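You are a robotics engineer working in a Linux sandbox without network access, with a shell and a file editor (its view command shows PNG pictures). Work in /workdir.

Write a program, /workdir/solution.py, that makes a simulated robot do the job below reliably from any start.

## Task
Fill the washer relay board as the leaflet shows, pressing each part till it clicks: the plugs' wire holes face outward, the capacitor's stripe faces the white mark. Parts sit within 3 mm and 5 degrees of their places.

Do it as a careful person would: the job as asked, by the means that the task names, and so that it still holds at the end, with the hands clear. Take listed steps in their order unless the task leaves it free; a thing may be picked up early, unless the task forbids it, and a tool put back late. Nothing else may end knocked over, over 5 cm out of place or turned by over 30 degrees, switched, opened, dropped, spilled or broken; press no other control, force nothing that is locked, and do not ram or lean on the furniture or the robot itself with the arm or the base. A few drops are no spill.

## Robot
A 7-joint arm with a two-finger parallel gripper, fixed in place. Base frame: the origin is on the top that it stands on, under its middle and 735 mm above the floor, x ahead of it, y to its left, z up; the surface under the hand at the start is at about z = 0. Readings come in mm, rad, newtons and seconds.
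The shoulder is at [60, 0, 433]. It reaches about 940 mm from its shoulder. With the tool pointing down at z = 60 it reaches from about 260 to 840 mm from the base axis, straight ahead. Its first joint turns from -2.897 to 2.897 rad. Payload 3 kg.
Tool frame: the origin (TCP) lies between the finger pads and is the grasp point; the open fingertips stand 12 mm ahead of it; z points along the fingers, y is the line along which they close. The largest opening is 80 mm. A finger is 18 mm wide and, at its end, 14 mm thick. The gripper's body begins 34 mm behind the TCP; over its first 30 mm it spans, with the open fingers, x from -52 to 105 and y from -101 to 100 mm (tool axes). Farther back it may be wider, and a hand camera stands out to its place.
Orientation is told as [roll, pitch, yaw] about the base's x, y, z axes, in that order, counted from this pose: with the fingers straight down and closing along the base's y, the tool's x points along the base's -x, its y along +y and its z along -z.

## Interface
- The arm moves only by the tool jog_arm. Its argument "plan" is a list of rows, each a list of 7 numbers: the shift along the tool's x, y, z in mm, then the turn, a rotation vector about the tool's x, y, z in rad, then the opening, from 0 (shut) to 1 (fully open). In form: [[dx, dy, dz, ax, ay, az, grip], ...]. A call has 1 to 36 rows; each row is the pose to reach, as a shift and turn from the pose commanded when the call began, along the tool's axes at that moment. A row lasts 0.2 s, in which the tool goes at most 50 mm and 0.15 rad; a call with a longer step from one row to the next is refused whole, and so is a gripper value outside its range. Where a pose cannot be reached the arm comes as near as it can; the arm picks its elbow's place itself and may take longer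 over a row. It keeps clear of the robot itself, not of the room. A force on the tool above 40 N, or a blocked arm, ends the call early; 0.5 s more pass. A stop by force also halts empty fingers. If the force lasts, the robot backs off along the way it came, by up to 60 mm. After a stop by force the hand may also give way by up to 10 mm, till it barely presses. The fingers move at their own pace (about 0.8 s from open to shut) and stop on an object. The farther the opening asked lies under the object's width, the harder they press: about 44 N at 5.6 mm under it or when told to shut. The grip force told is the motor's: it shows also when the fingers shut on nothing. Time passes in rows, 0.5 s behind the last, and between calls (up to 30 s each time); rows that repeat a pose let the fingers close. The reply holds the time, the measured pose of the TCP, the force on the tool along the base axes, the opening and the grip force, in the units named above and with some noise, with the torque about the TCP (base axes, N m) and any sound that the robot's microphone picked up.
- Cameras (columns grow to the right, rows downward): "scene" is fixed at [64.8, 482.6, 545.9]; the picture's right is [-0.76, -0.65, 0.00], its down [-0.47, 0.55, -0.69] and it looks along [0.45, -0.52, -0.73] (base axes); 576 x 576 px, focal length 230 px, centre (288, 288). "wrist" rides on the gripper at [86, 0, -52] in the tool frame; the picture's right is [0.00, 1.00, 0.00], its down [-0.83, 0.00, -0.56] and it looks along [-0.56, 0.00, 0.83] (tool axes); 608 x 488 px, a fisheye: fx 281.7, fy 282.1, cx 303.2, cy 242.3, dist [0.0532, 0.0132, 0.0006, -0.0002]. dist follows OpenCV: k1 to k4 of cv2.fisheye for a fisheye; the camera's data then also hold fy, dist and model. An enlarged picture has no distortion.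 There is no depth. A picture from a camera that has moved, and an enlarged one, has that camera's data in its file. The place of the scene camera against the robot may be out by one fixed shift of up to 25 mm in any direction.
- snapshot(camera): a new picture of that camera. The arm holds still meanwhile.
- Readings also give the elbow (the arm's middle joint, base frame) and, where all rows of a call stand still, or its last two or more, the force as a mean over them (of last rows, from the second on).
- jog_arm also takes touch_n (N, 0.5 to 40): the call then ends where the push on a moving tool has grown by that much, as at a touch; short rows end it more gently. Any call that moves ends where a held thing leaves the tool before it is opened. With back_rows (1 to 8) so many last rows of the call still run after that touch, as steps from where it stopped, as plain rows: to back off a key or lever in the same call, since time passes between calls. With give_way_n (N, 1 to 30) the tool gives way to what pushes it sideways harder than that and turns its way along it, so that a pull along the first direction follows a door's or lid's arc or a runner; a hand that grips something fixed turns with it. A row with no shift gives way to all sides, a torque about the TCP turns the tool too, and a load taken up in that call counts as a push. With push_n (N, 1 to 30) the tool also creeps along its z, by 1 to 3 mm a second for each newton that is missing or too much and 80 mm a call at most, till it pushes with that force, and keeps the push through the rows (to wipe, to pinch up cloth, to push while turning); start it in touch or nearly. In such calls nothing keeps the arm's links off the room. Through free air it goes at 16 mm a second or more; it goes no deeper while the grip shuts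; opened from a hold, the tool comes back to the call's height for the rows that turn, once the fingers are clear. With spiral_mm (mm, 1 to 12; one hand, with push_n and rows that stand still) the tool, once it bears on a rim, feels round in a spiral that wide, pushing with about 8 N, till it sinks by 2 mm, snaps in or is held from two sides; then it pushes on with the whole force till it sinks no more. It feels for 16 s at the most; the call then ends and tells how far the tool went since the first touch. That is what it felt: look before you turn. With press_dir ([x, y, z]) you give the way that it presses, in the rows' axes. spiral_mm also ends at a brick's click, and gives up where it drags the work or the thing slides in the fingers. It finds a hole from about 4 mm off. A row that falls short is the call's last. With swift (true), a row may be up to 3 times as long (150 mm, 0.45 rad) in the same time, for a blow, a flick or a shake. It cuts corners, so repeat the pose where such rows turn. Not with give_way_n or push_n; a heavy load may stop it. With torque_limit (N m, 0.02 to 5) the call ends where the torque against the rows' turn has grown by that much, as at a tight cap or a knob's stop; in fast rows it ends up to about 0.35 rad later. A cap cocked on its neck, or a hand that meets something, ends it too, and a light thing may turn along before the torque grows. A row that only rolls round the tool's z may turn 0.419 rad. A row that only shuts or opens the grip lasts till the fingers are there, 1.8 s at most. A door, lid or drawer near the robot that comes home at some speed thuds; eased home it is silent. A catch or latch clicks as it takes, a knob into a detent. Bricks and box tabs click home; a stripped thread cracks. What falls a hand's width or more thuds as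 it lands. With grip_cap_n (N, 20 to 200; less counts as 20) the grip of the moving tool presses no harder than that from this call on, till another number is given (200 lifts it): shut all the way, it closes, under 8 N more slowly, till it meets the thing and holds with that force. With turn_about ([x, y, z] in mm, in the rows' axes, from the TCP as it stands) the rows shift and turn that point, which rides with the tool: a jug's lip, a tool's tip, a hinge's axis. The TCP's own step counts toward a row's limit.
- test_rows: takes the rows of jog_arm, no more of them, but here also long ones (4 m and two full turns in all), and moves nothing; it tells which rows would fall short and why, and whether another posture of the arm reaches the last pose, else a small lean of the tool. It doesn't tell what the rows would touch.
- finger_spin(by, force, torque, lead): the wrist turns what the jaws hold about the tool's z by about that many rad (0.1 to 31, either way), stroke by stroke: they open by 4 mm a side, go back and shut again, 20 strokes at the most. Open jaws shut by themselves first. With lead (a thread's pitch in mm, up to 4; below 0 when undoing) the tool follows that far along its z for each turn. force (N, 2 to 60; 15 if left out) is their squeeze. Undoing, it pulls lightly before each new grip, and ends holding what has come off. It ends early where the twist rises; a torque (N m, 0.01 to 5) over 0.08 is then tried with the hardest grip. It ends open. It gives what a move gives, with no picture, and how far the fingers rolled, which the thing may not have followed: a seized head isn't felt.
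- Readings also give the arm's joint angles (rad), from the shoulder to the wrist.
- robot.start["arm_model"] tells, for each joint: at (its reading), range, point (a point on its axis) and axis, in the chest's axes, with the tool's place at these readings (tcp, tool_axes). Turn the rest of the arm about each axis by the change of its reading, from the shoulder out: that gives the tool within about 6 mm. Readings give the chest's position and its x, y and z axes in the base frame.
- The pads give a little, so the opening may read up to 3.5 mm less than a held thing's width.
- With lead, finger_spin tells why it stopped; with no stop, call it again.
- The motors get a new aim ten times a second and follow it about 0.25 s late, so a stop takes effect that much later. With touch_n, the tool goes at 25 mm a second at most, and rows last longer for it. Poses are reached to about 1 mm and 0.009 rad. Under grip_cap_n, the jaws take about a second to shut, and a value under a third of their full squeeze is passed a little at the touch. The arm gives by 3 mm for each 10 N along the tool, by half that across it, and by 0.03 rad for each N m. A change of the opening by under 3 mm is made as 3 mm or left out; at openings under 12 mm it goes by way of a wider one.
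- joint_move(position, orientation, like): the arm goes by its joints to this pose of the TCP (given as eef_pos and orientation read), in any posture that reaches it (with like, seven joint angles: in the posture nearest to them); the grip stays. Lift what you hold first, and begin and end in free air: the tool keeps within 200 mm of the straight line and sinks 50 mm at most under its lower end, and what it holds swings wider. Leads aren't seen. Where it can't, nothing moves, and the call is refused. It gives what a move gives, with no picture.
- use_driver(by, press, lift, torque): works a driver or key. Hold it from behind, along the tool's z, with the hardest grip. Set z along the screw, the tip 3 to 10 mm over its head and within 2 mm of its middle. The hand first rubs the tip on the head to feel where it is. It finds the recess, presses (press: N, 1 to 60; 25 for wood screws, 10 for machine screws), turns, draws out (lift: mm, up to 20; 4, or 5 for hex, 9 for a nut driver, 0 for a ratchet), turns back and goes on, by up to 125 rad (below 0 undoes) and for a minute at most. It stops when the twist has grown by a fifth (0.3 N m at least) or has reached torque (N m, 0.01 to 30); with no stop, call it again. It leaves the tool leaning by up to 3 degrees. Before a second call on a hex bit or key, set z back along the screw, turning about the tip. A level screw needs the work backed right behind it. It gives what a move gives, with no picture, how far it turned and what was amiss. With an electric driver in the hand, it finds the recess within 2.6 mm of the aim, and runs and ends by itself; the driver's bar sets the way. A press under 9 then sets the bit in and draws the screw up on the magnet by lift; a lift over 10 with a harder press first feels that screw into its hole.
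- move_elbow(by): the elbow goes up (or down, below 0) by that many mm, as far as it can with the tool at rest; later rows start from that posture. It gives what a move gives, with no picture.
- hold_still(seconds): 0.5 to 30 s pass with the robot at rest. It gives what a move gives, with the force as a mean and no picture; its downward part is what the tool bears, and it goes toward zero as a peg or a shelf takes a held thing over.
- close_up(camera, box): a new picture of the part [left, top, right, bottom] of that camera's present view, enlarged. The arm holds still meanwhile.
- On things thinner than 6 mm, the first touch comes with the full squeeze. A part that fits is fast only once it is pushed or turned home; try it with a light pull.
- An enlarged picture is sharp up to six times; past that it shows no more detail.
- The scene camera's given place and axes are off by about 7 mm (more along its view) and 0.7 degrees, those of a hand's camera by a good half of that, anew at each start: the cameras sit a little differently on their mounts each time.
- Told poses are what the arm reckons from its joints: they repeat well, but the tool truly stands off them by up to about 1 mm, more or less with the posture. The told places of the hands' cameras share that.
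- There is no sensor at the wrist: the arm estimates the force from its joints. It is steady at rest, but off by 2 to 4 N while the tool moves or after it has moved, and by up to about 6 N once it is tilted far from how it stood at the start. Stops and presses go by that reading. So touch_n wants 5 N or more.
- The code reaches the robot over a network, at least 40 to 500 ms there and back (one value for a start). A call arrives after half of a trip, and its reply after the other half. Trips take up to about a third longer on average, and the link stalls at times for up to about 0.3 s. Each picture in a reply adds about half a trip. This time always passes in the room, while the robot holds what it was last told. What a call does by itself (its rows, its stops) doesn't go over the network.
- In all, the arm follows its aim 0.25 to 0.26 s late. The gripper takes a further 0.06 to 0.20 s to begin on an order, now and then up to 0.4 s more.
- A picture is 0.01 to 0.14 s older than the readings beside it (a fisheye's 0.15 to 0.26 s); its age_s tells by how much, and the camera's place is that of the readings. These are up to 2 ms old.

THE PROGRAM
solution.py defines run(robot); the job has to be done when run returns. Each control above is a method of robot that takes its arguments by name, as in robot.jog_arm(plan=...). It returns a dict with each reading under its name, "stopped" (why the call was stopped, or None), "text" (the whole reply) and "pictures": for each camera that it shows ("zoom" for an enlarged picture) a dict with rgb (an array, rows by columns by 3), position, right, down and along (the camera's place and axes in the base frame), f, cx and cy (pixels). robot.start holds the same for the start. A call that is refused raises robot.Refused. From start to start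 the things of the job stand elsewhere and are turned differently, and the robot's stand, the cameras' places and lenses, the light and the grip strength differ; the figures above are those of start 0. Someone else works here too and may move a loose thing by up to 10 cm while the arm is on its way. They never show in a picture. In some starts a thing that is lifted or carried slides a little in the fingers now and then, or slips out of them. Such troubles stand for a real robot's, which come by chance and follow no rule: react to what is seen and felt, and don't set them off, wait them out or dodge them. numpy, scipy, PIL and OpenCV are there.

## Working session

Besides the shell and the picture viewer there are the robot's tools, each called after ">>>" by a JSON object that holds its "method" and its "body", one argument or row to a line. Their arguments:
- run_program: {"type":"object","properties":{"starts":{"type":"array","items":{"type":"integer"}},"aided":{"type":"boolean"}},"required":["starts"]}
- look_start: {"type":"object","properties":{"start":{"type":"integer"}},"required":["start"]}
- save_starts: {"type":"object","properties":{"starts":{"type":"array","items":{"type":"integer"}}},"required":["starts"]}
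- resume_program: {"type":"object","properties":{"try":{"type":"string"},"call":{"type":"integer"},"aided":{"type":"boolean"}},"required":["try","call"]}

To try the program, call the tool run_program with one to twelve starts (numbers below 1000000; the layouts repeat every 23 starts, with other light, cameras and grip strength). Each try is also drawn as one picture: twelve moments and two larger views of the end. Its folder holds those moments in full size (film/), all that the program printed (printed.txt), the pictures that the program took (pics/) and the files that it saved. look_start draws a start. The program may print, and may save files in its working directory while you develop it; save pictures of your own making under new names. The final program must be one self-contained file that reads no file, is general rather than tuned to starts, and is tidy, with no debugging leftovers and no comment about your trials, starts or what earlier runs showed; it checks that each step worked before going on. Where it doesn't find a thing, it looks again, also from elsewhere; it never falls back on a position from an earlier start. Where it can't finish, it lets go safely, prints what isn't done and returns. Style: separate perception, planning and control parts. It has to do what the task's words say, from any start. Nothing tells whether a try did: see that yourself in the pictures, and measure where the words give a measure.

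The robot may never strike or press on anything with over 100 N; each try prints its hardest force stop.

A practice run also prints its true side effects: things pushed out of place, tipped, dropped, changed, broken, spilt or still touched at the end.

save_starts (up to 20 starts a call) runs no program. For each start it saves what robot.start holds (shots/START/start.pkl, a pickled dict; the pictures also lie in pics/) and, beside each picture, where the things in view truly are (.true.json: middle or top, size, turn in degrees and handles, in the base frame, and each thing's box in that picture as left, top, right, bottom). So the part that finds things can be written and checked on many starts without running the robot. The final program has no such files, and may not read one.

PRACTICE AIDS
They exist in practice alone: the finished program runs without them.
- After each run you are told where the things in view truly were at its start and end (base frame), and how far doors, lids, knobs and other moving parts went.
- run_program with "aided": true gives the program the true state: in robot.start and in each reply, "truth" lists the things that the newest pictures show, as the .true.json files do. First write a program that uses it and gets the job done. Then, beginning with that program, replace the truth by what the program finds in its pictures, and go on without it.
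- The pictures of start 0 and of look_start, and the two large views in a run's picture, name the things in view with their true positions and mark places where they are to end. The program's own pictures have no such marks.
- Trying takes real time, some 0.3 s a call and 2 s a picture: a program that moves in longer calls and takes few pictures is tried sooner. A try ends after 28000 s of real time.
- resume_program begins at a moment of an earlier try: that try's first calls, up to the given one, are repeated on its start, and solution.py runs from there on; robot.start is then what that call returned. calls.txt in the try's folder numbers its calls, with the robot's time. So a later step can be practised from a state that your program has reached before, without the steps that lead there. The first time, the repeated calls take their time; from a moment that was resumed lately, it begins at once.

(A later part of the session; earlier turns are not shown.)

```bash
cd /workdir && cat src/t_arm.py src/v_hand.py src/w_job.py
```

```text
# ======================================================================================
# Control: the arm, the fingers and the camera
# ======================================================================================

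class Blocked(Exception):
    """A motion could not be planned or did not go as planned; a pose of the tool may be to blame."""

    def __init__(self, why, tool=None):
        super().__init__(why)
        self.tool = tool


class Arm:
    """The robot's controls, with the pose that is commanded and the one that is measured."""

    def __init__(self, robot):
        self.robot, self.lens, self.clicks = robot, Lens(), 0
        self.read(robot.start)
        self.aim, self.grip_aim = self.tool, FULL_OPENING
        self.fisheye = robot.start["pictures"]["wrist"]
        self.at_rest = True

    def read(self, reply):
        self.time = reply["t"]
        self.tool = pose(Rotation.from_euler("xyz", reply["orientation"]).as_matrix() @ TOOL_DOWN, reply["eef_pos"])
        self.joints = np.array(reply["joint angles"], float)
        self.opening = float(reply["gripper_width"])
        self.stopped = reply.get("stopped")
        self.clicks += any(sound in str(reply.get("heard")) for sound in ("snap", "click"))

    def rows(self, tools, **options):
        """Goes through tool poses, one to a row. Tells whether it came to the last of them."""
        changes = [inverse(self.aim) @ tool for tool in tools]
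        plan = [[*map(float, change[:3, 3]), *map(float, turn_vector(change[:3, :3])), self.grip_aim / FULL_OPENING]
                for change in changes]
        try:
            self.read(self.robot.jog_arm(plan=plan, **options))
        except self.robot.Refused as refusal:
            raise Blocked(f"a motion was refused ({refusal})") from refusal
        if "row's line" in (self.stopped or ""):
            passed = [between(*row, share) for row in zip([self.aim, *tools], tools) for share in np.linspace(0, 1, 13)]
            self.aim = min(passed, key=lambda tool: gap(tool, self.tool)[0])
        else:
            self.aim = self.tool if self.stopped or "push_n" in options else tools[-1]
        self.at_rest = False
        return not self.stopped

    def line(self, target, step=25.0, rest=0, **options):
        """Goes straight to a pose, by at most a step to a row. Tells whether it came there."""
        distance, angle = gap(self.aim, target)
        count = int(np.ceil(max(distance / step, angle / min(0.13, step / 100), 1)))
        tools = [between(self.aim, target, (index + 1) / count) for index in range(count)] + [target] * rest
        return all(self.rows(tools[first:first + 36], **options) for first in range(0, len(tools), 36))

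    def rise(self, height, **options):
        return self.line(shifted(self.aim, Z * height), step=12, **options)

    def get_clear(self, space):
        """Takes the hand into free air if it is in a tight place."""
        way = space.way_out(self.tool, self.opening) if space.hand_room(self.tool, self.opening) < 1 else None
        if way is not None:
            self.line(shifted(self.aim, way), step=12, touch_n=20)

    def relax(self):
        """Stops pushing against whatever the tool bears on."""
        self.rows([self.tool])

    def grip(self, opening):
        self.grip_aim = float(np.clip(opening, 0, FULL_OPENING))
        self.rows([self.aim])

    def follow(self, way):
        """Goes by the joints through a list of postures."""
        for posture in way:
            self.swing(self.joints, posture)
            distance, angle = gap(self.tool, link_poses(posture)[-1])
            if self.stopped or distance > 6 or angle > 4 * DEG:
                raise Blocked(f"the arm didn't get there ({self.stopped or 'out of reach'})", link_poses(way[-1])[-1])

    def swing(self, start, end):
        """Goes from posture to posture. A long or refused stretch is halved, and a short one is gone by rows."""
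        span, tool = np.abs(end - start).max(), link_poses(end)[-1]
        if span < 1.1:
            angles = Rotation.from_matrix(tool[:3, :3] @ TOOL_DOWN).as_euler("xyz")
            try:
                self.read(self.robot.joint_move(position=tool[:3, 3].tolist(), orientation=angles.tolist(),
                                                like=end.tolist()))
                self.aim, self.at_rest = self.tool if self.stopped else tool, False
                return
            except self.robot.Refused:
                if span < 0.2:
                    self.line(tool)
                    return
        self.swing(start, (start + end) / 2)
        if not self.stopped:
            self.swing((start + end) / 2, end)

    def settle(self):
        if not self.at_rest:
            self.read(self.robot.hold_still(seconds=0.5))
            self.at_rest = True

    def snapshot(self):
        self.settle()
        picture = self.robot.snapshot(camera="wrist")["pictures"]["wrist"]
        return View(picture, self.lens, self.tool, self.opening)

    def close_up(self, point, radius):
        """An enlarged picture of what lies within a radius of a point."""
        self.settle()
        wide, camera = View(self.fisheye, self.lens, self.tool, self.opening), self.tool @ CAMERA_MOUNT
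        size = np.array(wide.rgb.shape[1::-1])
        half = np.clip(wide.focal[0] * np.arctan2(radius, np.linalg.norm(point - camera[:3, 3])), 50, 190)
        middle = np.clip(wide.pixels(point, camera @ small_pose(self.lens.error)), half, size - half)
        box = [int(value) for value in (*(middle - half), *(middle + half))]
        picture = self.robot.close_up(camera="wrist", box=box)["pictures"]["zoom"]
        return View(picture, self.lens, self.tool, self.opening)


# ======================================================================================
# Control: taking parts, setting them down and pressing them home
# ======================================================================================

TOUCH = 8.0
PRESSES = (29.0, 37.0)
LONGEST_PUSH, ARM_GIVE = 13, 2.5


class Hand:
    """Carries out moves, and checks each stage by sight, by feel or by ear."""

    def __init__(self, arm, observer):
        self.arm, self.observer, self.scene = arm, observer, observer.scene
        self.part, self.held = None, None

    def make(self, move):
        self.take(move)
        self.travel(move.bring)
        if move.socket:
            self.fit(move)
        else:
            self.set_down(move.bring, move.held)

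    def take(self, move):
        arm, part, reach = self.arm, move.part, move.take
        arm.grip(reach.opening)
        arm.follow(move.way)
        if not self.observer.confirm(part):
            raise Blocked(f"the {part.kind.name} isn't as it was")
        tool = part.place @ inverse(move.held)
        arm.line(shifted(tool, reach.back))
        if not arm.line(tool, step=5, touch_n=TOUCH + 1):
            part.doubt()
            arm.line(shifted(tool, reach.back), step=10)
            raise Blocked(f"the fingers met something on their way to the {part.kind.name}", reach.tool)
        lying = inverse(arm.tool) @ part.place
        arm.grip(0)
        held = gripped(part.kind, lying, arm.opening)
        if held is None:
            self.miss(part)
            arm.grip(reach.opening)
            arm.line(shifted(tool, reach.back), step=10)
            raise Blocked(f"the fingers didn't close on the {part.kind.name} as they should", reach.tool)
        self.part, self.held, part.empty_grips = part, held, 0
        part.earlier_places.append(part.place)
        self.scene.parts.remove(part)
        if not arm.line(shifted(tool, reach.back), step=10):
            raise Blocked(f"the {part.kind.name} didn't come up", reach.tool)

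    def miss(self, part):
        """After a failed grip: doubts how the part lies or, if the fingers keep shutting on nothing, that it is one."""
        part.doubt()
        part.empty_grips += self.arm.opening < 3
        if part.empty_grips == 3:
            part.known = False
            self.observer.lose(part)

    def travel(self, reach):
        """Goes to the start of a reach, with the part that is held."""
        arm, load = self.arm, self.part and load_of(self.part.kind, self.held)
        order = np.argsort(reach.costs_from(arm.joints))
        ways = (self.scene.space(give=give).path(arm.joints, reach.joints[index], arm.opening, load)
                for give in GIVES for index in (order[0], order[len(order) // 2]))
        way = next((way for way in ways if way is not None), None)
        if way is None:
            raise Blocked("there is no clear way", reach.tool)
        arm.follow(way)

    def look_at_load(self):
        if not fits_the_jaws(self.part.kind, self.held, self.arm.opening):
            raise Blocked(f"the {self.part.kind.name} has slipped")
        self.held = self.observer.measure_held(self.part.kind, self.held)

    def let_go(self, place, opening, back):
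        """Opens the fingers and draws back, leaving the part at about a pose."""
        part, self.part = self.part, None
        part.place = place
        self.scene.parts.append(part)
        self.arm.relax()
        self.arm.grip(opening)
        self.arm.line(shifted(self.arm.aim, back), step=9)
        return part

    def swing_since(self, planned):
        """How far the held part is swung between the pads from a planned pose."""
        return turn_vector(self.held[:3, :3] @ planned[:3, :3].T)[1]

    def set_down(self, reach, planned):
        """Lowers the held part till it touches the ground, leaning as it was planned to, and lets it go."""
        arm, kind = self.arm, self.part.kind
        self.look_at_load()
        ground = apply(reach.tool @ planned, part_skin(kind))[:, 2].min()
        space = self.scene.space(give=35)
        for share in (1, 0.5, 0):
            tool = reach.tool @ pose(turn(Y * -self.swing_since(planned) * share))
            tool = shifted(tool, Z * (ground - apply(tool @ self.held, part_skin(kind))[:, 2].min()))
            if space.hand_room(tool, reach.opening) > -FINGER_MARGIN:
                break
        if not arm.line(shifted(tool, Z * 4), step=6, touch_n=TOUCH + 2):
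            arm.line(reach.start, step=10)
            raise Blocked(f"the place for the {kind.name} isn't free", reach.tool)
        arm.line(shifted(tool, Z * -2), step=1, touch_n=6)
        self.let_go(coming_to_rest(kind, tool @ self.held), reach.opening, reach.back).doubt()

    def fit(self, move):
        """Brings the held part into its socket and presses it till it clicks."""
        arm, socket, kind = self.arm, move.socket, self.part.kind
        for _ in range(3):
            self.look_at_load()
            board = self.observer.measure_socket(socket, [kind.box.grown(1).placed(arm.tool @ self.held)])
            seat = nearest_seat(board, socket, move.bring.tool @ self.held)
            clicks = arm.clicks
            depth = self.press(self.seating(move, board, seat))
            if arm.clicks > clicks or depth < 2:
                break
            arm.relax()
            arm.line(move.bring.start, step=9)
        else:
            raise Blocked(f"the {kind.name} doesn't go into {socket.name}", move.bring.tool)
        part = self.let_go(self.scene.board @ inverse(board) @ seat, move.bring.opening, move.bring.back)
        if arm.clicks == clicks:
            self.press_on_top(part, move.bring.tool)
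        if arm.clicks == clicks and not self.observer.finds_seated(part, socket):
            raise Blocked(f"the {kind.name} doesn't sit in {socket.name}")
        part.socket, part.views = socket, []

    def seating(self, move, board, seat):
        """The tool's pose that seats the held part. Where room is short, the socket has to right a small swing."""
        space, swing = self.scene.space(give=35), np.clip(self.swing_since(move.held), -6 * DEG, 6 * DEG)
        for share in (0, 0.5, 1):
            tool = seat @ inverse(pose(turn(Y * -swing * share) @ self.held[:3, :3], self.held[:3, 3]))
            if space.hand_room(self.scene.board @ inverse(board) @ tool, move.bring.opening) > -1.5:
                return tool
        raise Blocked(f"the {self.part.kind.name} sits badly in the fingers")

    def press(self, tool):
        """Lowers the held part towards its seat, feels for the socket if it meets the rim, and presses.

        Gives the height over the seat at which the tool ended.
        """
        arm, clicks = self.arm, self.arm.clicks

        def height():
            return arm.tool[2, 3] - tool[2, 3]

        arm.line(shifted(tool, Z * 20))
        if not arm.line(shifted(tool, Z * 8), step=4, touch_n=TOUCH + 2):
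            return height()
        arm.line(shifted(tool, Z * -5), step=1, touch_n=TOUCH)
        if height() > 3 and arm.clicks == clicks:
            arm.rows([arm.aim] * 4, push_n=28, spiral_mm=4, press_dir=(-Z @ arm.aim[:3, :3]).tolist())
        for force in PRESSES:
            if arm.clicks == clicks and height() < 3:
                arm.line(shifted(arm.aim, Z * -12), step=1, touch_n=force)
        return height()

    def press_on_top(self, part, like):
        """Presses a part home with the shut fingertips."""
        arm = self.arm
        tips = finger_points(0) @ like[:3, :3].T
        lowest = tips[tips[:, 2] < tips[:, 2].min() + 1].mean(0)
        tool = pose(like[:3, :3], part.middle + Z * part.kind.half[2] - lowest)
        arm.grip(0)
        arm.line(shifted(tool, Z * 12))
        arm.line(shifted(tool, Z * -12), step=1, touch_n=PRESSES[-1])
        arm.line(shifted(tool, Z * 25), step=9)
        arm.grip(40)

    def come_beside(self, reach, what):
        """Brings the shut fingertips down beside something that is to be pushed."""
        arm = self.arm
        arm.grip(0)
        self.travel(reach)
        if not arm.line(reach.tool, step=5, touch_n=TOUCH + 1):
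            arm.line(reach.start, step=10)
            raise Blocked(f"the fingers met something on their way to the {what}", reach.tool)

    def nudge(self, part, reach, shift):
        """Shoves a part along the ground."""
        arm, way = self.arm, unit(shift)
        self.come_beside(reach, part.kind.name)
        through = arm.line(shifted(reach.tool, shift + way * NUDGE_GAP), step=3, touch_n=TOUCH + 2)
        part.place = shifted(part.place, way * max((arm.tool - reach.tool)[:3, 3] @ way - NUDGE_GAP, 0))
        part.doubt()
        arm.line(shifted(arm.tool, -way * NUDGE_GAP), step=3)
        arm.line(shifted(arm.aim, reach.back), step=9)
        if not through:
            raise Blocked(f"the {part.kind.name} doesn't slide", reach.tool)

    def push(self, push):
        """Pushes the fixture along the first stretch of a stroke, and looks where it has gone.

        The push counts as failed till the fixture is seen to have followed.
        """
        arm, scene, reach, boards = self.arm, self.scene, push.reach, push.boards[:LONGEST_PUSH + 1]
        scene.failed_pushes.append(reach.tool)
        self.come_beside(reach, "fixture")
        for part in swept_parts(scene, boards, 4):
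            part.doubt()
        tools = boards @ shifted(push.tool, push.stroke.inward * ARM_GIVE)
        through = arm.rows(list(tools), touch_n=PRESSES[-1])
        reached = np.argmin([gap(tool, arm.tool)[0] for tool in tools])
        scene.move_board(boards[reached])
        back = shifted(arm.tool, scene.board[:3, :3] @ push.stroke.inward * -PUSH_GAP)
        arm.rows([between(back, shifted(back, reach.back), share) for share in np.linspace(0, 1, 5)])
        if not through:
            raise Blocked("the fixture doesn't slide")
        self.observer.measure_board()
        gone = (apply(inverse(boards[0]) @ scene.board, push.stroke.contact) - push.stroke.contact) @ push.stroke.inward
        if gone > SLIDE_STEP * (len(boards) - 1) / 4:
            scene.failed_pushes.pop()

    def recover(self):
        """After a mishap: gets clear, and sets down what is still held or notes where it was lost."""
        arm = self.arm
        if self.scene.space(give=35).hand_room(arm.tool, arm.opening) < 3:
            arm.relax()
            arm.rise(25, touch_n=20)
        arm.get_clear(self.scene.space())
        if not self.still_holds():
            return
        self.part.place = arm.tool @ self.held
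        for reach in emergency_reaches(self.scene, self.part, self.held, arm.tool):
            try:
                self.travel(reach)
                return self.set_down(reach, self.held)
            except Blocked:
                if not self.still_holds():
                    return
        self.put_down_here()

    def still_holds(self):
        """Whether a part is between the fingers. If it has dropped out of them, the place is noted for the search."""
        arm = self.arm
        if self.part and arm.opening < min(self.part.kind.size) - 5:
            self.observer.last_seen.append(arm.tool[:3, 3] * (1, 1, 0))
            self.part = None
            arm.grip(FULL_OPENING / 2)
        return self.part is not None

    def put_down_here(self):
        """Lowers the held part straight down till it touches something, and lets it go."""
        arm, start = self.arm, self.arm.aim
        arm.line(shifted(start, -Z * start[2, 3]), step=2, touch_n=TOUCH + 2)
        self.let_go(arm.tool @ self.held, arm.opening + 12, start[:3, 3] - arm.tool[:3, 3]).doubt()

    def withdraw(self):
        """Takes the hand up and away from the board."""
        if not self.observer.go_look(self.scene.space(), self.scene.board[:3, 3], overhead_sights(380)):
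            self.arm.rise(60, touch_n=20)


# ======================================================================================
# The job, step by step
# ======================================================================================

MOST_MOVES, MOST_PUSHES = 20, 16
# A picture that shows nothing of what is expected can also make a calculation fail.
TROUBLES = (Blocked, ArithmeticError, LookupError, ValueError, cv2.error)


class Fitter:
    """Fills the sockets in the leaflet's order, and leaves the bench as it was."""

    def __init__(self, arm):
        self.arm, self.observer = arm, Observer(arm)
        self.scene = self.hand = None
        self.unsettled, self.strokes_left = False, []

    def work(self):
        self.observer.survey()
        self.scene, self.hand = self.observer.scene, Hand(self.arm, self.observer)
        self.attempt(self.observer.take_up_sightings)
        self.attempt(self.observer.search)
        for socket in SOCKETS:
            if not self.fill(socket):
                break
        self.slide(out_of_place)
        self.attempt(self.hand.withdraw)

    def attempt(self, action, *arguments):
        """Does something and gives its result, or gets clear and gives None if it goes wrong."""
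        try:
            return action(*arguments)
        except TROUBLES as trouble:
            print(f"Trouble: {trouble}.")
            if getattr(trouble, "tool", None) is not None:
                self.scene.mishaps.append(trouble.tool)
            self.unsettled = True
            self.hand.recover()
            return None

    def fill(self, socket):
        """Fills a socket. The longer that takes, the more is done to make room for the hand."""
        for count in range(MOST_MOVES):
            if count % 7 == 6 or not can_be_filled(self.scene):
                self.slide(functools.partial(lack_of_room, urgency=2 + count / 3), give=min(20 + 8 * count, 44))
            self.attempt(self.advance, socket)
            if socket not in self.scene.empty_sockets():
                return True
        return False

    def catch_up(self):
        """Makes sure of the board's place after a mishap, and of how the parts lie."""
        if self.unsettled:
            self.observer.measure_board()
            self.unsettled = False
        self.observer.inspect_all()

    def advance(self, socket):
        """Does the next thing that brings a socket nearer to being filled."""
        scene = self.scene
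        self.catch_up()
        if socket.kind in scene.missing():
            self.observer.search()
        parts = sorted(scene.loose(socket.kind), key=lambda part: (not part.sure, not part.upright, -part.last_moved))
        if not parts:
            raise Blocked(f"no {socket.kind.name} is found")
        if not any(self.move(part, socket) for part in parts):
            self.free(parts[0])

    def move(self, part, socket=None):
        """Brings a part a move nearer to a socket, or else onto free ground. Tells whether there was a way."""
        move = plan_move(self.scene, part, socket, self.arm.joints)
        if move:
            part.last_moved = self.arm.time
            self.hand.make(move)
        return bool(move)

    def free(self, part):
        """Makes room round a part that the hand can't get at, by the first means that is possible."""
        neighbours = [other for other in self.scene.loose()
                      if other is not part and gap(other.place, part.place)[0] < 75]
        neighbours.sort(key=lambda other: gap(other.place, part.place)[0])
        if not (self.draw_out(part, ELBOW_ROOM) or any(self.move(other) for other in [*neighbours, part])
                or self.nudge(part) or self.draw_out(part, FULL_ROOM)):
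            part.doubt()
            raise Blocked(f"there is no way to take the {part.kind.name}")

    def nudge(self, part):
        """Shoves a part to where it can be taken. Tells whether there was a way."""
        plan = plan_nudge(self.scene, part)
        if plan:
            self.hand.nudge(part, *plan)
        return bool(plan)

    def draw_out(self, part, distance):
        """Slides the fixture to bring a part on it to a distance from the stand. Tells whether anything was done."""
        return (part in self.scene.riders() and STAND_SHADOW.distance(part.middle) < distance - 7
                and self.slide(functools.partial(lack_of_room, urgency=1, stuck=part, wanted=distance)))

    def slide(self, grief_in, give=20):
        """Pushes the fixture as long as that lessens the grief in the scene. Tells whether anything was done."""
        steps = 0
        while steps < MOST_PUSHES and self.attempt(self.slide_further, grief_in, give) is not False:
            steps += 1
        self.scene.kept_free, self.scene.stuck, self.scene.failed_pushes, self.strokes_left = [], [], [], []
        return steps > 0

    def slide_further(self, grief_in, give):
        """Clears the fixture's way or, once it is clear, pushes it. Tells whether either was called for."""
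        scene = self.scene
        self.catch_up()
        pushes = plan_slide(scene, grief_in(scene), give, self.strokes_left)
        self.strokes_left = [(push.stroke, len(push.boards) - 1) for push in pushes]
        scene.kept_free = [board for push in pushes for board in push.boards[::2]]
        in_the_way = list(dict.fromkeys(part for push in pushes for part in push.in_the_way))
        scene.stuck += [part for part in in_the_way if not self.move(part)]
        if pushes and not in_the_way:
            stroke, length = self.strokes_left[0]
            self.hand.push(pushes[0])
            self.strokes_left[:1] = [(stroke, length - LONGEST_PUSH)] * (length > LONGEST_PUSH)
        return bool(pushes)


def run(robot):
    fitter = Fitter(Arm(robot))
    try:
        fitter.work()
    except TROUBLES as trouble:
        print(f"Stopped: {trouble}.")
        if fitter.hand and fitter.hand.still_holds():
            fitter.hand.put_down_here()
    empty = fitter.scene.empty_sockets() if fitter.scene else SOCKETS
    print("Not done: " + ", ".join(socket.name for socket in empty) if empty else "The board is filled.")
```

```bash
cd /workdir && cat src/u_observer.py src/i_clutter.py src/h_spots.py
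```

```text
# ======================================================================================
# Control: going to look
# ======================================================================================

ABOVE_THE_BENCH = Space([Box.spanning((-1200, -1200, 0), (1200, 1200, 280))])
OVERVIEWS = np.array([(270, 0, 0), (330, 260, 0), (330, -260, 0), (180, 400, 0), (180, -400, 0)], float)
BOARD_SIDES = [(-90, 65), (190, 55), (-10, 55), (90, 80)]
STATIONS = np.array([(-290, -20, 0), (290, -20, 0)], float)
MORE_STATIONS = np.array([(0, 60, 0), (-280, 190, 0), (280, 190, 0), (-470, -90, 0), (470, -90, 0), (-260, -240, 0),
                          (260, -240, 0)], float)
LEAST_AGREEMENT, MOST_LOOKS = 0.45, 5


class Observer:
    """Takes the pictures, and keeps the scene true to them."""

    def __init__(self, arm):
        self.arm, self.scene = arm, None
        self.wide_views, self.scans, self.sightings, self.rejected, self.last_seen = [], [], [], [], []

    def go_look(self, space, point, sights, **options):
        """Goes to one of some sights. Tells whether that could be done."""
        for _ in range(3):
            self.arm.get_clear(space)
            way = plan_look(space, self.arm.joints, self.arm.opening, point, sights, **options)
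            if way is None:
                break
            try:
                self.arm.follow(way)
                return True
            except Blocked as trouble:
                space.mishaps.append(trouble.tool)
        return False

    def survey(self):
        """Finds the board and the things round it, and sights the parts."""
        self.arm.rise(max(390 - self.arm.tool[2, 3], 0))
        board = self.find_board()
        for point in apply(board, [(250, 130, 0), (-250, 130, 0)]):
            if self.go_look(ABOVE_THE_BENCH, point, overhead_sights(520)):
                self.wide_views.append(self.arm.snapshot())
        self.map_bench(board)
        views, boards = self.view_board(BOARD_SIDES, 18)
        if len(views) < 2:
            raise Blocked("the board could not be measured")
        self.arm.lens.error, board = calibrate(views, boards)
        self.arm.lens.balance = colour_balance(views, board)
        self.map_bench(board)
        for point in apply(board, STATIONS):
            if self.go_look(self.scene.space(), point, overhead_sights(380)):
                self.wide_views.append(self.arm.snapshot())
                self.scan(point, 0.3)
        self.map_heaps()

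    def find_board(self):
        """The board's rough pose, seen from high above."""
        sights = [Sight(swing * DEG, np.pi / 2, 520, abs(swing) / 20) for swing in (0, -30, 30)]
        for point in OVERVIEWS:
            if self.go_look(ABOVE_THE_BENCH, point, sights):
                board = self.recognise_board(point, 480)
                if board is not None:
                    return board
        raise Blocked("the board was not found")

    def recognise_board(self, point, reach):
        """The board's rough pose, if it is seen from here within reach of a point."""
        self.wide_views.append(self.arm.snapshot())
        for guess in spot_board(self.wide_views[-1], point, reach):
            view = self.arm.close_up(guess[:3, 3], 150)
            board, agreement = fit_board(view, guess, self.scene.fitted_boxes(guess) if self.scene else ())
            if agreement > LEAST_AGREEMENT:
                if not self.scene:
                    self.arm.lens.balance = colour_balance([view], board)
                return level(view, board)
        return None

    def map_bench(self, board):
        leaflet = find_leaflet(self.wide_views, board)
        furniture = [UNSEEN_LEAFLET.placed(board)] if leaflet is None else leaflet_boxes(leaflet)
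        self.scene = Scene(board, furniture, Heaps(self.wide_views, board, furniture))

    def map_heaps(self):
        """Looks from the side at each heap that lies near the fixture, and maps the heaps anew."""
        scene = self.scene
        for edge in scene.heaps.nearest_points:
            point = edge + unit(edge - scene.board[:3, 3]) * 20 + Z * 70
            near = PLATE.placed(scene.board).distance(edge) < 110
            if near and self.go_look(scene.space(), point, profile_sights(scene.board)):
                self.wide_views.append(self.arm.snapshot())
        scene.heaps = Heaps(self.wide_views, scene.board, scene.furniture[:-len(FENCE)])

    def view_board(self, sides, reach):
        """Pictures of the board from some sides, and its pose in each of those that show it well."""
        scene, views, boards = self.scene, [], []
        middle = apply(scene.board, Z * SOCKET_TOP)
        targets = apply(scene.board, [(socket.x, socket.y, SOCKET_TOP) for socket in SOCKETS])
        space = Space([box.grown(reach) for box in scene.boxes()], scene.heaps, -reach, scene.mishaps)
        for side in sides:
            if self.go_look(space, middle, board_sights(scene.board, *side), targets=targets):
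                view = self.arm.close_up(middle, 125 + max(reach - 20, 0))
                screens = scene.screens(middle, within=160)
                board, agreement = fit_board(view, scene.board, screens, reach, reach / 5 * DEG)
                if agreement > LEAST_AGREEMENT:
                    views.append(view)
                    boards.append(board)
        return views, boards

    def measure_board(self):
        """Finds the board again after it may have moved. Parts on the plate go along with it."""
        scene = self.scene
        for side in BOARD_SIDES[:3]:
            views, boards = self.view_board([side], 24)
            if views:
                return scene.move_board(level(views[0], boards[0]))
        middle = scene.board[:3, 3]
        if self.go_look(scene.space(), middle, overhead_sights(430)):
            board = self.recognise_board(middle, 170)
            if board is not None:
                return scene.move_board(board)
        raise Blocked("the board was not found again")

    def scan(self, point, weakest, on_board=False):
        """Notes what could be a missing part among the things that are seen from here round a point."""
        scene, view, near = self.scene, self.arm.close_up(point, 240), []
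        self.scans.append((point, view))
        for spot in find_spots(view, scene.board, point, 235, scene.furniture):
            ruled_out = [part.kind for part in self.rejected if np.linalg.norm((part.middle - spot.point)[:2]) < 12]
            kinds = [kind for kind in spot.kinds if kind in scene.missing() and kind not in ruled_out]
            over_board = FRAME.placed(scene.board).distance(spot.point) < 4
            if (spot.strength < weakest or not kinds or over_board > on_board or scene.has_part_at(spot.point, 17)
                    or not scene.is_open_ground(spot.point)):
                continue
            around = spot.point + grid((-24, 24), (-24, 24), [0])
            covering = [view for view in near if view.covers(view.pixels(around)).all()]
            views = covering[:1] or [self.arm.close_up(spot.point, 45)]
            near += views
            for kind in kinds:
                place, score = locate(kind, views, spot.point, 13, scene.board, scene.screens(spot.point))
                if score > LEAST_SCORE:
                    self.sightings.append(Part(kind, place, score=score - 0.15 * over_board))

    def adopt(self, candidates):
        """Moves the first candidates for the missing parts into the scene, and gives them."""
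        scene, adopted = self.scene, []
        for part in list(candidates):
            if part.kind in scene.missing() and scene.has_room_for(part):
                candidates.remove(part)
                scene.parts.append(part)
                adopted.append(part)
        return adopted

    def take_up_sightings(self):
        """Checks the likeliest sightings of missing parts from near by, and keeps those that prove true."""
        self.sightings.sort(key=lambda part: -part.score)
        while self.adopt(self.sightings):
            self.inspect_all()
            self.sightings = [part for part in self.sightings if not any(
                other.kind is part.kind and gap(other.place, part.place)[0] < 12 for other in self.rejected)]
        self.sightings = []

    def search(self):
        """Looks for the missing parts: where they were last seen, then from more and more other places.

        If that fails, the likeliest of the things that didn't prove true are taken for them.
        """
        scene = self.scene
        stations = apply(scene.board, STATIONS)
        for point in [*self.last_seen[::-1], *stations, *apply(scene.home, MORE_STATIONS), *self.last_seen, *stations]:
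            if not scene.missing():
                break
            before = [view for place, view in self.scans[-12:] if np.linalg.norm(place - point) < 60]
            if self.go_look(scene.space(), point, overhead_sights(380, before)):
                self.scan(point, 0.1, on_board=bool(self.last_seen) or len(before) > 1)
                self.take_up_sightings()
        doubtful = [part for part in self.rejected if part.views]
        for part in self.adopt(sorted(doubtful, key=lambda part: -weight_of(part.score, part.views))):
            part.known = True
        self.last_seen, self.rejected = [], []

    def lose(self, part):
        """Takes a part out of the scene that isn't where it was thought to be, or isn't one."""
        self.scene.parts.remove(part)
        if part.known:
            self.last_seen.append(part.middle * (1, 1, 0))
        else:
            self.rejected.append(part)

    def inspect_all(self):
        waiting = [part for part in self.scene.loose() if not part.seen]
        while waiting:
            part = min(waiting, key=lambda part: np.linalg.norm(part.middle - self.arm.tool[:3, 3]))
            waiting.remove(part)
            self.inspect(part)

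    def inspect(self, part):
        """Looks at a part from near by till it is clear how it lies, or that it isn't there."""
        scene = self.scene
        while (not part.sure and len(part.looks) < MOST_LOOKS
               and len(part.looks) - len(part.views) < 2 + bool(part.views)):
            if not self.go_look(scene.space(), part.middle, part_sights(part), targets=part.skin[::5],
                                screens=[*scene.screens_of(part), scene.heaps, *scene.furniture]):
                break
            view = self.arm.close_up(part.middle, 36)
            part.looks.append(unit(part.middle - view.eye))
            self.read(part, view)
            if not part.known and len(part.views) > 1 and self.is_another_kind(part):
                part.views = []
                break
            part.known |= len(part.views) > 1 and part.score > GOOD_SCORE
            part.sure &= part.known
        part.seen = True
        part.known |= bool(part.views) and part.score > PLAIN_SCORE
        part.sure |= part.last_moved > 0 and len(part.views) > 3
        if not part.known or part.looks and not part.views:
            self.lose(part)

    def read(self, part, view):
        """Takes a part's pose from a new picture and the earlier ones that show it."""
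        screens = self.scene.screens_of(part)
        place, score, views = read_shape(part.kind, [*part.views, view], part.middle, self.scene.board, screens)
        if views and (len(views) > 1 or not part.views or score > part.score):
            part.place, clear = read_marks(part.kind, views, place, screens)
            part.score, part.views, part.sure = score, views, clear and len(views) > (1 if score > GOOD_SCORE else 2)

    def is_another_kind(self, part):
        screens = self.scene.screens_of(part)
        return part.score < PLAIN_SCORE and any(
            locate(kind, part.views[-2:], part.middle, 12 if kind is HEAT_SINK else 5, self.scene.board, screens)[1]
            > part.score + 0.04 for kind in rivals(part.kind))

    def confirm(self, part):
        """Takes a last look at a part from above it, and tells whether it still lies as it did, as far as can be seen.

        A part that failed this once and was then found again is trusted.
        """
        view, screens = self.arm.close_up(part.middle, 32), self.scene.screens_of(part)
        if view.shows(part.skin, screens).mean() < 0.4:
            return True
        place, score = relocate(part.kind, view, part.place, 4, screens)
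        distance, angle = gap(place, part.place)
        if score > LEAST_SCORE and distance < 4 and angle < 7 * DEG:
            part.place = place
        elif not part.unconfirmed:
            part.unconfirmed = True
            part.doubt()
            return False
        part.unconfirmed = False
        return True

    def measure_held(self, kind, held):
        """The pose in the tool's frame of the part between the fingers."""
        view = self.arm.close_up(apply(self.arm.tool, held[:3, 3]), 27)
        view.opening = width_of(kind, held) + 2 * HAND_BLUR + 0.4
        found, score = locate_held(kind, view, held)
        held = found if score > LEAST_SCORE else held
        if kind is CAPACITOR and (view.tool @ held)[2, 2] > 0.9:
            held = inverse(view.tool) @ align_vents([view], view.tool @ held)
        return held

    def measure_socket(self, socket, load):
        """The pose of the board as it is seen from above one of its sockets."""
        scene = self.scene
        middle = apply(scene.board, (socket.x, socket.y, SOCKET_TOP))
        view = self.arm.close_up(middle, 85)
        board, agreement = fit_board(view, scene.board, scene.screens(middle, within=250) + load, 4, 0)
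        if agreement < LEAST_AGREEMENT:
            raise Blocked(f"socket {socket.name} isn't where it was")
        return board

    def finds_seated(self, part, socket):
        """Looks at a part anew, and tells whether it sits in a socket the right way round."""
        part.doubt()
        self.inspect(part)
        distance, angle = gap(part.place, nearest_seat(self.scene.board, socket, part.place))
        return part in self.scene.parts and part.sure and distance < 2 and angle < 5 * DEG


# ======================================================================================
# Perception: the leaflet's stand and the cloths on the bench
# ======================================================================================

LEAFLET_WIDTH, LEAFLET_DEPTH, LEAFLET_RIDGE = 420.0, 193.0, np.array([0, 135.0, 265.0])
MAP_STEP, MAP_HALF = 6.0, np.array([720.0, 450.0])
MAP_LEVELS, HEAP_TOP = np.arange(0, 330, MAP_STEP), 170.0


def paperiness(view):
    """How much each pixel looks like white paper, from 0 to 1."""
    image = cv2.GaussianBlur(view.rgb * view.lens.balance, (0, 0), 1.0)
    value, tint = image.mean(-1), tints(image)
    bench = np.percentile(value[tint[..., 1] <= min(-0.2, np.percentile(tint[..., 1], 10))], 50)
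    warmth = tint[..., 0] - tint[..., 1]
    return ramp(warmth, 0.0, 0.07) * ramp(warmth, 0.36, 0.24) * ramp(value / bench, 0.5, 0.8)


def find_leaflet(views, board):
    """The pose of the middle of the leaflet's lower edge, or None. The sheet leans back along that pose's y."""
    def on_sheet(across, up):
        return np.outer(across, X * LEAFLET_WIDTH / 2) + np.outer(up, LEAFLET_RIDGE)

    along, up, ends = np.linspace(-0.95, 0.95, 14), np.linspace(0.04, 0.6, 5), np.repeat((-1, 1), 5)
    edge = np.concatenate([on_sheet(along, 0 * along), on_sheet(ends, np.tile(up, 2))])
    inward = np.concatenate([np.tile(unit(LEAFLET_RIDGE), (14, 1)), np.outer(-ends, X)])
    outward = np.concatenate([np.tile(-Y, (14, 1)), np.outer(ends, X)])
    middle = on_sheet(*grid(np.linspace(-0.8, 0.8, 5), (0.2, 0.5, 0.8)).T)
    layers = [paperiness(view) for view in views]

    def search(centre, shifts, angles, band):
        trials = []
        points = np.concatenate([edge + band * inward, edge + band * outward, middle])
        weights = np.concatenate([np.ones(len(edge)), -np.ones(len(edge)), np.full(len(middle), 0.4)]) / len(edge)
        for angle in angles:
            place = centre @ flat_pose(0, 0, angle)
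            tried = apply(place, points) + (shifts @ board[:3, :3].T)[:, None]
            merits = sum(sample(layer, view.pixels(tried)) * view.covers(view.pixels(tried))
                         for view, layer in zip(views, layers))
            merits = merits @ weights / len(views)
            trials.append((merits.max(), shifted(place, board[:3, :3] @ shifts[merits.argmax()])))
        return trials

    rough = search(board, grid(spaced(-600, 600, 24), spaced(90, 400, 16), [0]), np.arange(-48, 49, 6) * DEG, 16)
    fine = [search(place, grid(spaced(-24, 24, 4), spaced(-16, 16, 4), [0]), np.arange(-4, 5) * DEG, 5)
            for place in best_of(rough, 4)]
    merit, place = max(itertools.chain(*fine), key=lambda trial: trial[0])
    return place if merit > 0.25 else None


def leaflet_boxes(leaflet):
    lean = np.arctan2(*LEAFLET_RIDGE[1:])
    half = LEAFLET_WIDTH / 2 + 6
    sheet = Box.spanning((-half, -4, 0), (half, 90, np.linalg.norm(LEAFLET_RIDGE) + 5)).placed(pose(turn(X * -lean)))
    return [box.placed(leaflet) for box in (sheet, Box.spanning((-half, 80, 0), (half, LEAFLET_DEPTH, 160)))]


def heap_footprints(views, board, ground, screens):
    """The patches of ground, each with its tint, under large things whose colour is neither the bench's nor grey."""
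    local = apply(inverse(board), ground)
    colours = [(view.colours(ground), view.shows(ground, screens)) for view in views]
    colours = [(tints(seen), shown & (seen.max(-1) > 0.3 * np.median(seen[shown])))
               for seen, shown in colours if shown.any()]
    beside = PLATE.distance(local) > 90
    bench = np.median(np.concatenate([tint[shown & beside] for tint, shown in colours]), 0)
    odd, plain = np.zeros(ground.shape[:2], bool), PLATE.distance(local) < 3
    for tint, shown in colours:
        share = np.clip(tint @ bench / (bench @ bench), -0.2, 1.45)
        difference = np.linalg.norm(tint - share[..., None] * bench, axis=-1)
        odd |= shown & (difference > 0.22)
        plain |= shown & (difference < 0.12)
    labels, count = ndimage.label(ndimage.binary_opening(ndimage.binary_closing(odd & ~plain), np.ones((3, 3))))
    for label in range(1, count + 1):
        patch = ndimage.binary_fill_holes(labels == label)
        if patch.sum() * MAP_STEP ** 2 > 60 ** 2:
            yield patch, np.median(np.concatenate([tint[shown & patch] for tint, shown in colours]), 0)


def carve_heap(views, ground, patch, tint, screens):
    """The cells over a patch of ground that a heap may fill: those that no picture shows in another colour."""
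    top = min(1.6 * ndimage.distance_transform_edt(patch).max() * MAP_STEP, HEAP_TOP)
    bulge = np.minimum(MAP_LEVELS, 0.3 * top)
    solid = (ndimage.distance_transform_edt(~patch)[..., None] * MAP_STEP <= bulge) & (MAP_LEVELS < top)
    for view in views:
        cells = np.nonzero(solid)
        points = ground[cells[:2]] + np.outer(MAP_LEVELS[cells[2]], Z)
        colours = view.colours(points)
        unlike = (tints(colours) @ tint < 0.55 * tint @ tint) & (colours.max(-1) > 45)
        solid[cells] = ~(unlike & view.shows(points, screens))
    return solid


def depths(solid):
    """For each cell of a map, its distance from the solid cells, or below zero from the free ones."""
    if not solid.any():
        return np.full(solid.shape, np.inf, np.float32)
    return np.float32(np.where(solid, 0.5 - ndimage.distance_transform_edt(solid),
                               ndimage.distance_transform_edt(~solid) - 0.5) * MAP_STEP)


class Heaps:
    """The heaps of cloth round the fixture, as a map of distances. Narrow bits count as fringes that lie flat."""

    def __init__(self, views, board, screens):
        ground = ground_points(board, *MAP_HALF, MAP_STEP, 0)
        solid = np.zeros((*ground.shape[:2], len(MAP_LEVELS)), bool)
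        self.to_map, self.nearest_points, fringes = inverse(board), [], solid.copy()
        for patch, tint in heap_footprints(views, board, ground, screens):
            solid |= carve_heap(views, ground, patch, tint, screens)
            fringes[patch, 0] = True
            self.nearest_points.append(min(ground[patch], key=lambda point: np.linalg.norm(point - board[:3, 3])))
        self.distances = depths((depths(depths(solid) < -16) < 17) | fringes)

    def distance(self, points):
        cells = np.rint((apply(self.to_map, points) + (*MAP_HALF, 0)) / MAP_STEP).astype(int)
        return self.distances[tuple(np.clip(cells[..., axis], 0, size - 1)
                                    for axis, size in zip((1, 0, 2), self.distances.shape))]

    def hides(self, points, eye):
        """Whether a heap stands between the eye and each point."""
        return np.any([self.distance(points + (eye - points) * share) < 0 for share in np.linspace(0.08, 1, 24)], 0)


# ======================================================================================
# Perception: small things that stand out from the bench
# ======================================================================================

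SPOT_STEP = 1.5


@dataclass
class Spot:
    """A place where a part may lie, and the kinds that its colour allows."""
    point: np.ndarray
    strength: float
    kinds: list


def standing_out(looks, shown):
    """For each cell of a map, how much it differs from the cells round it along every line through it."""
    least = np.full(shown.shape, np.inf, np.float32)
    for angle in np.arange(12) * 15 * DEG:
        offset = np.array([np.cos(angle), np.sin(angle)]) * 23 / SPOT_STEP
        ends = []
        for way in (1, -1):
            shift = np.float32([[1, 0, way * offset[0]], [0, 1, way * offset[1]]])
            other, known = (cv2.warpAffine(image, shift, shown.shape[::-1]) for image in (looks, shown))
            ends.append(np.linalg.norm(other - looks, axis=-1) * (known > 0.99))
        least = np.minimum(least, 0.75 * np.maximum(*ends) + 0.25 * np.minimum(*ends))
    return least * (shown > 0.99)


def find_spots(view, board, around, reach, screens=()):
    """The spots within reach of a place, the clearest first."""
    ground = ground_points(pose(board[:3, :3], (*around[:2], 0)), reach, reach, SPOT_STEP, 16)
    colours = view.colours(ground)
    shown = cv2.erode(view.shows(ground, screens).astype(np.float32), np.ones((5, 5)))
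    tone = np.log(colours.mean(-1) + 16)
    ripple = np.abs(tone - cv2.medianBlur(tone, 3))
    looks = cv2.GaussianBlur(np.dstack([tone, 1.3 * tints(colours), 3 * ripple]), (0, 0), 2.4 / SPOT_STEP)
    strength = cv2.GaussianBlur(standing_out(looks, shown), (0, 0), 3.5 / SPOT_STEP)
    peaks = (strength > 0.1) & (strength == ndimage.maximum_filter(strength, int(17 / SPOT_STEP)))
    shares = {colour: cv2.GaussianBlur(likeness(colours, colour), (0, 0), 3 / SPOT_STEP) for colour in HUES}
    spots = []
    for cell in zip(*np.nonzero(peaks)):
        colour = max(shares, key=lambda name: shares[name][cell])
        coloured = [kind for kind in KINDS if kind.colour == colour and shares[colour][cell] > 0.2]
        neutral = [kind for kind in KINDS
                   if (kind.colour not in HUES or kind is CAPACITOR) and shares[colour][cell] < 0.6]
        spots.append(Spot(ground[cell], strength[cell], list(dict.fromkeys(coloured + neutral))))
    return sorted(spots, key=lambda spot: -spot.strength)
```

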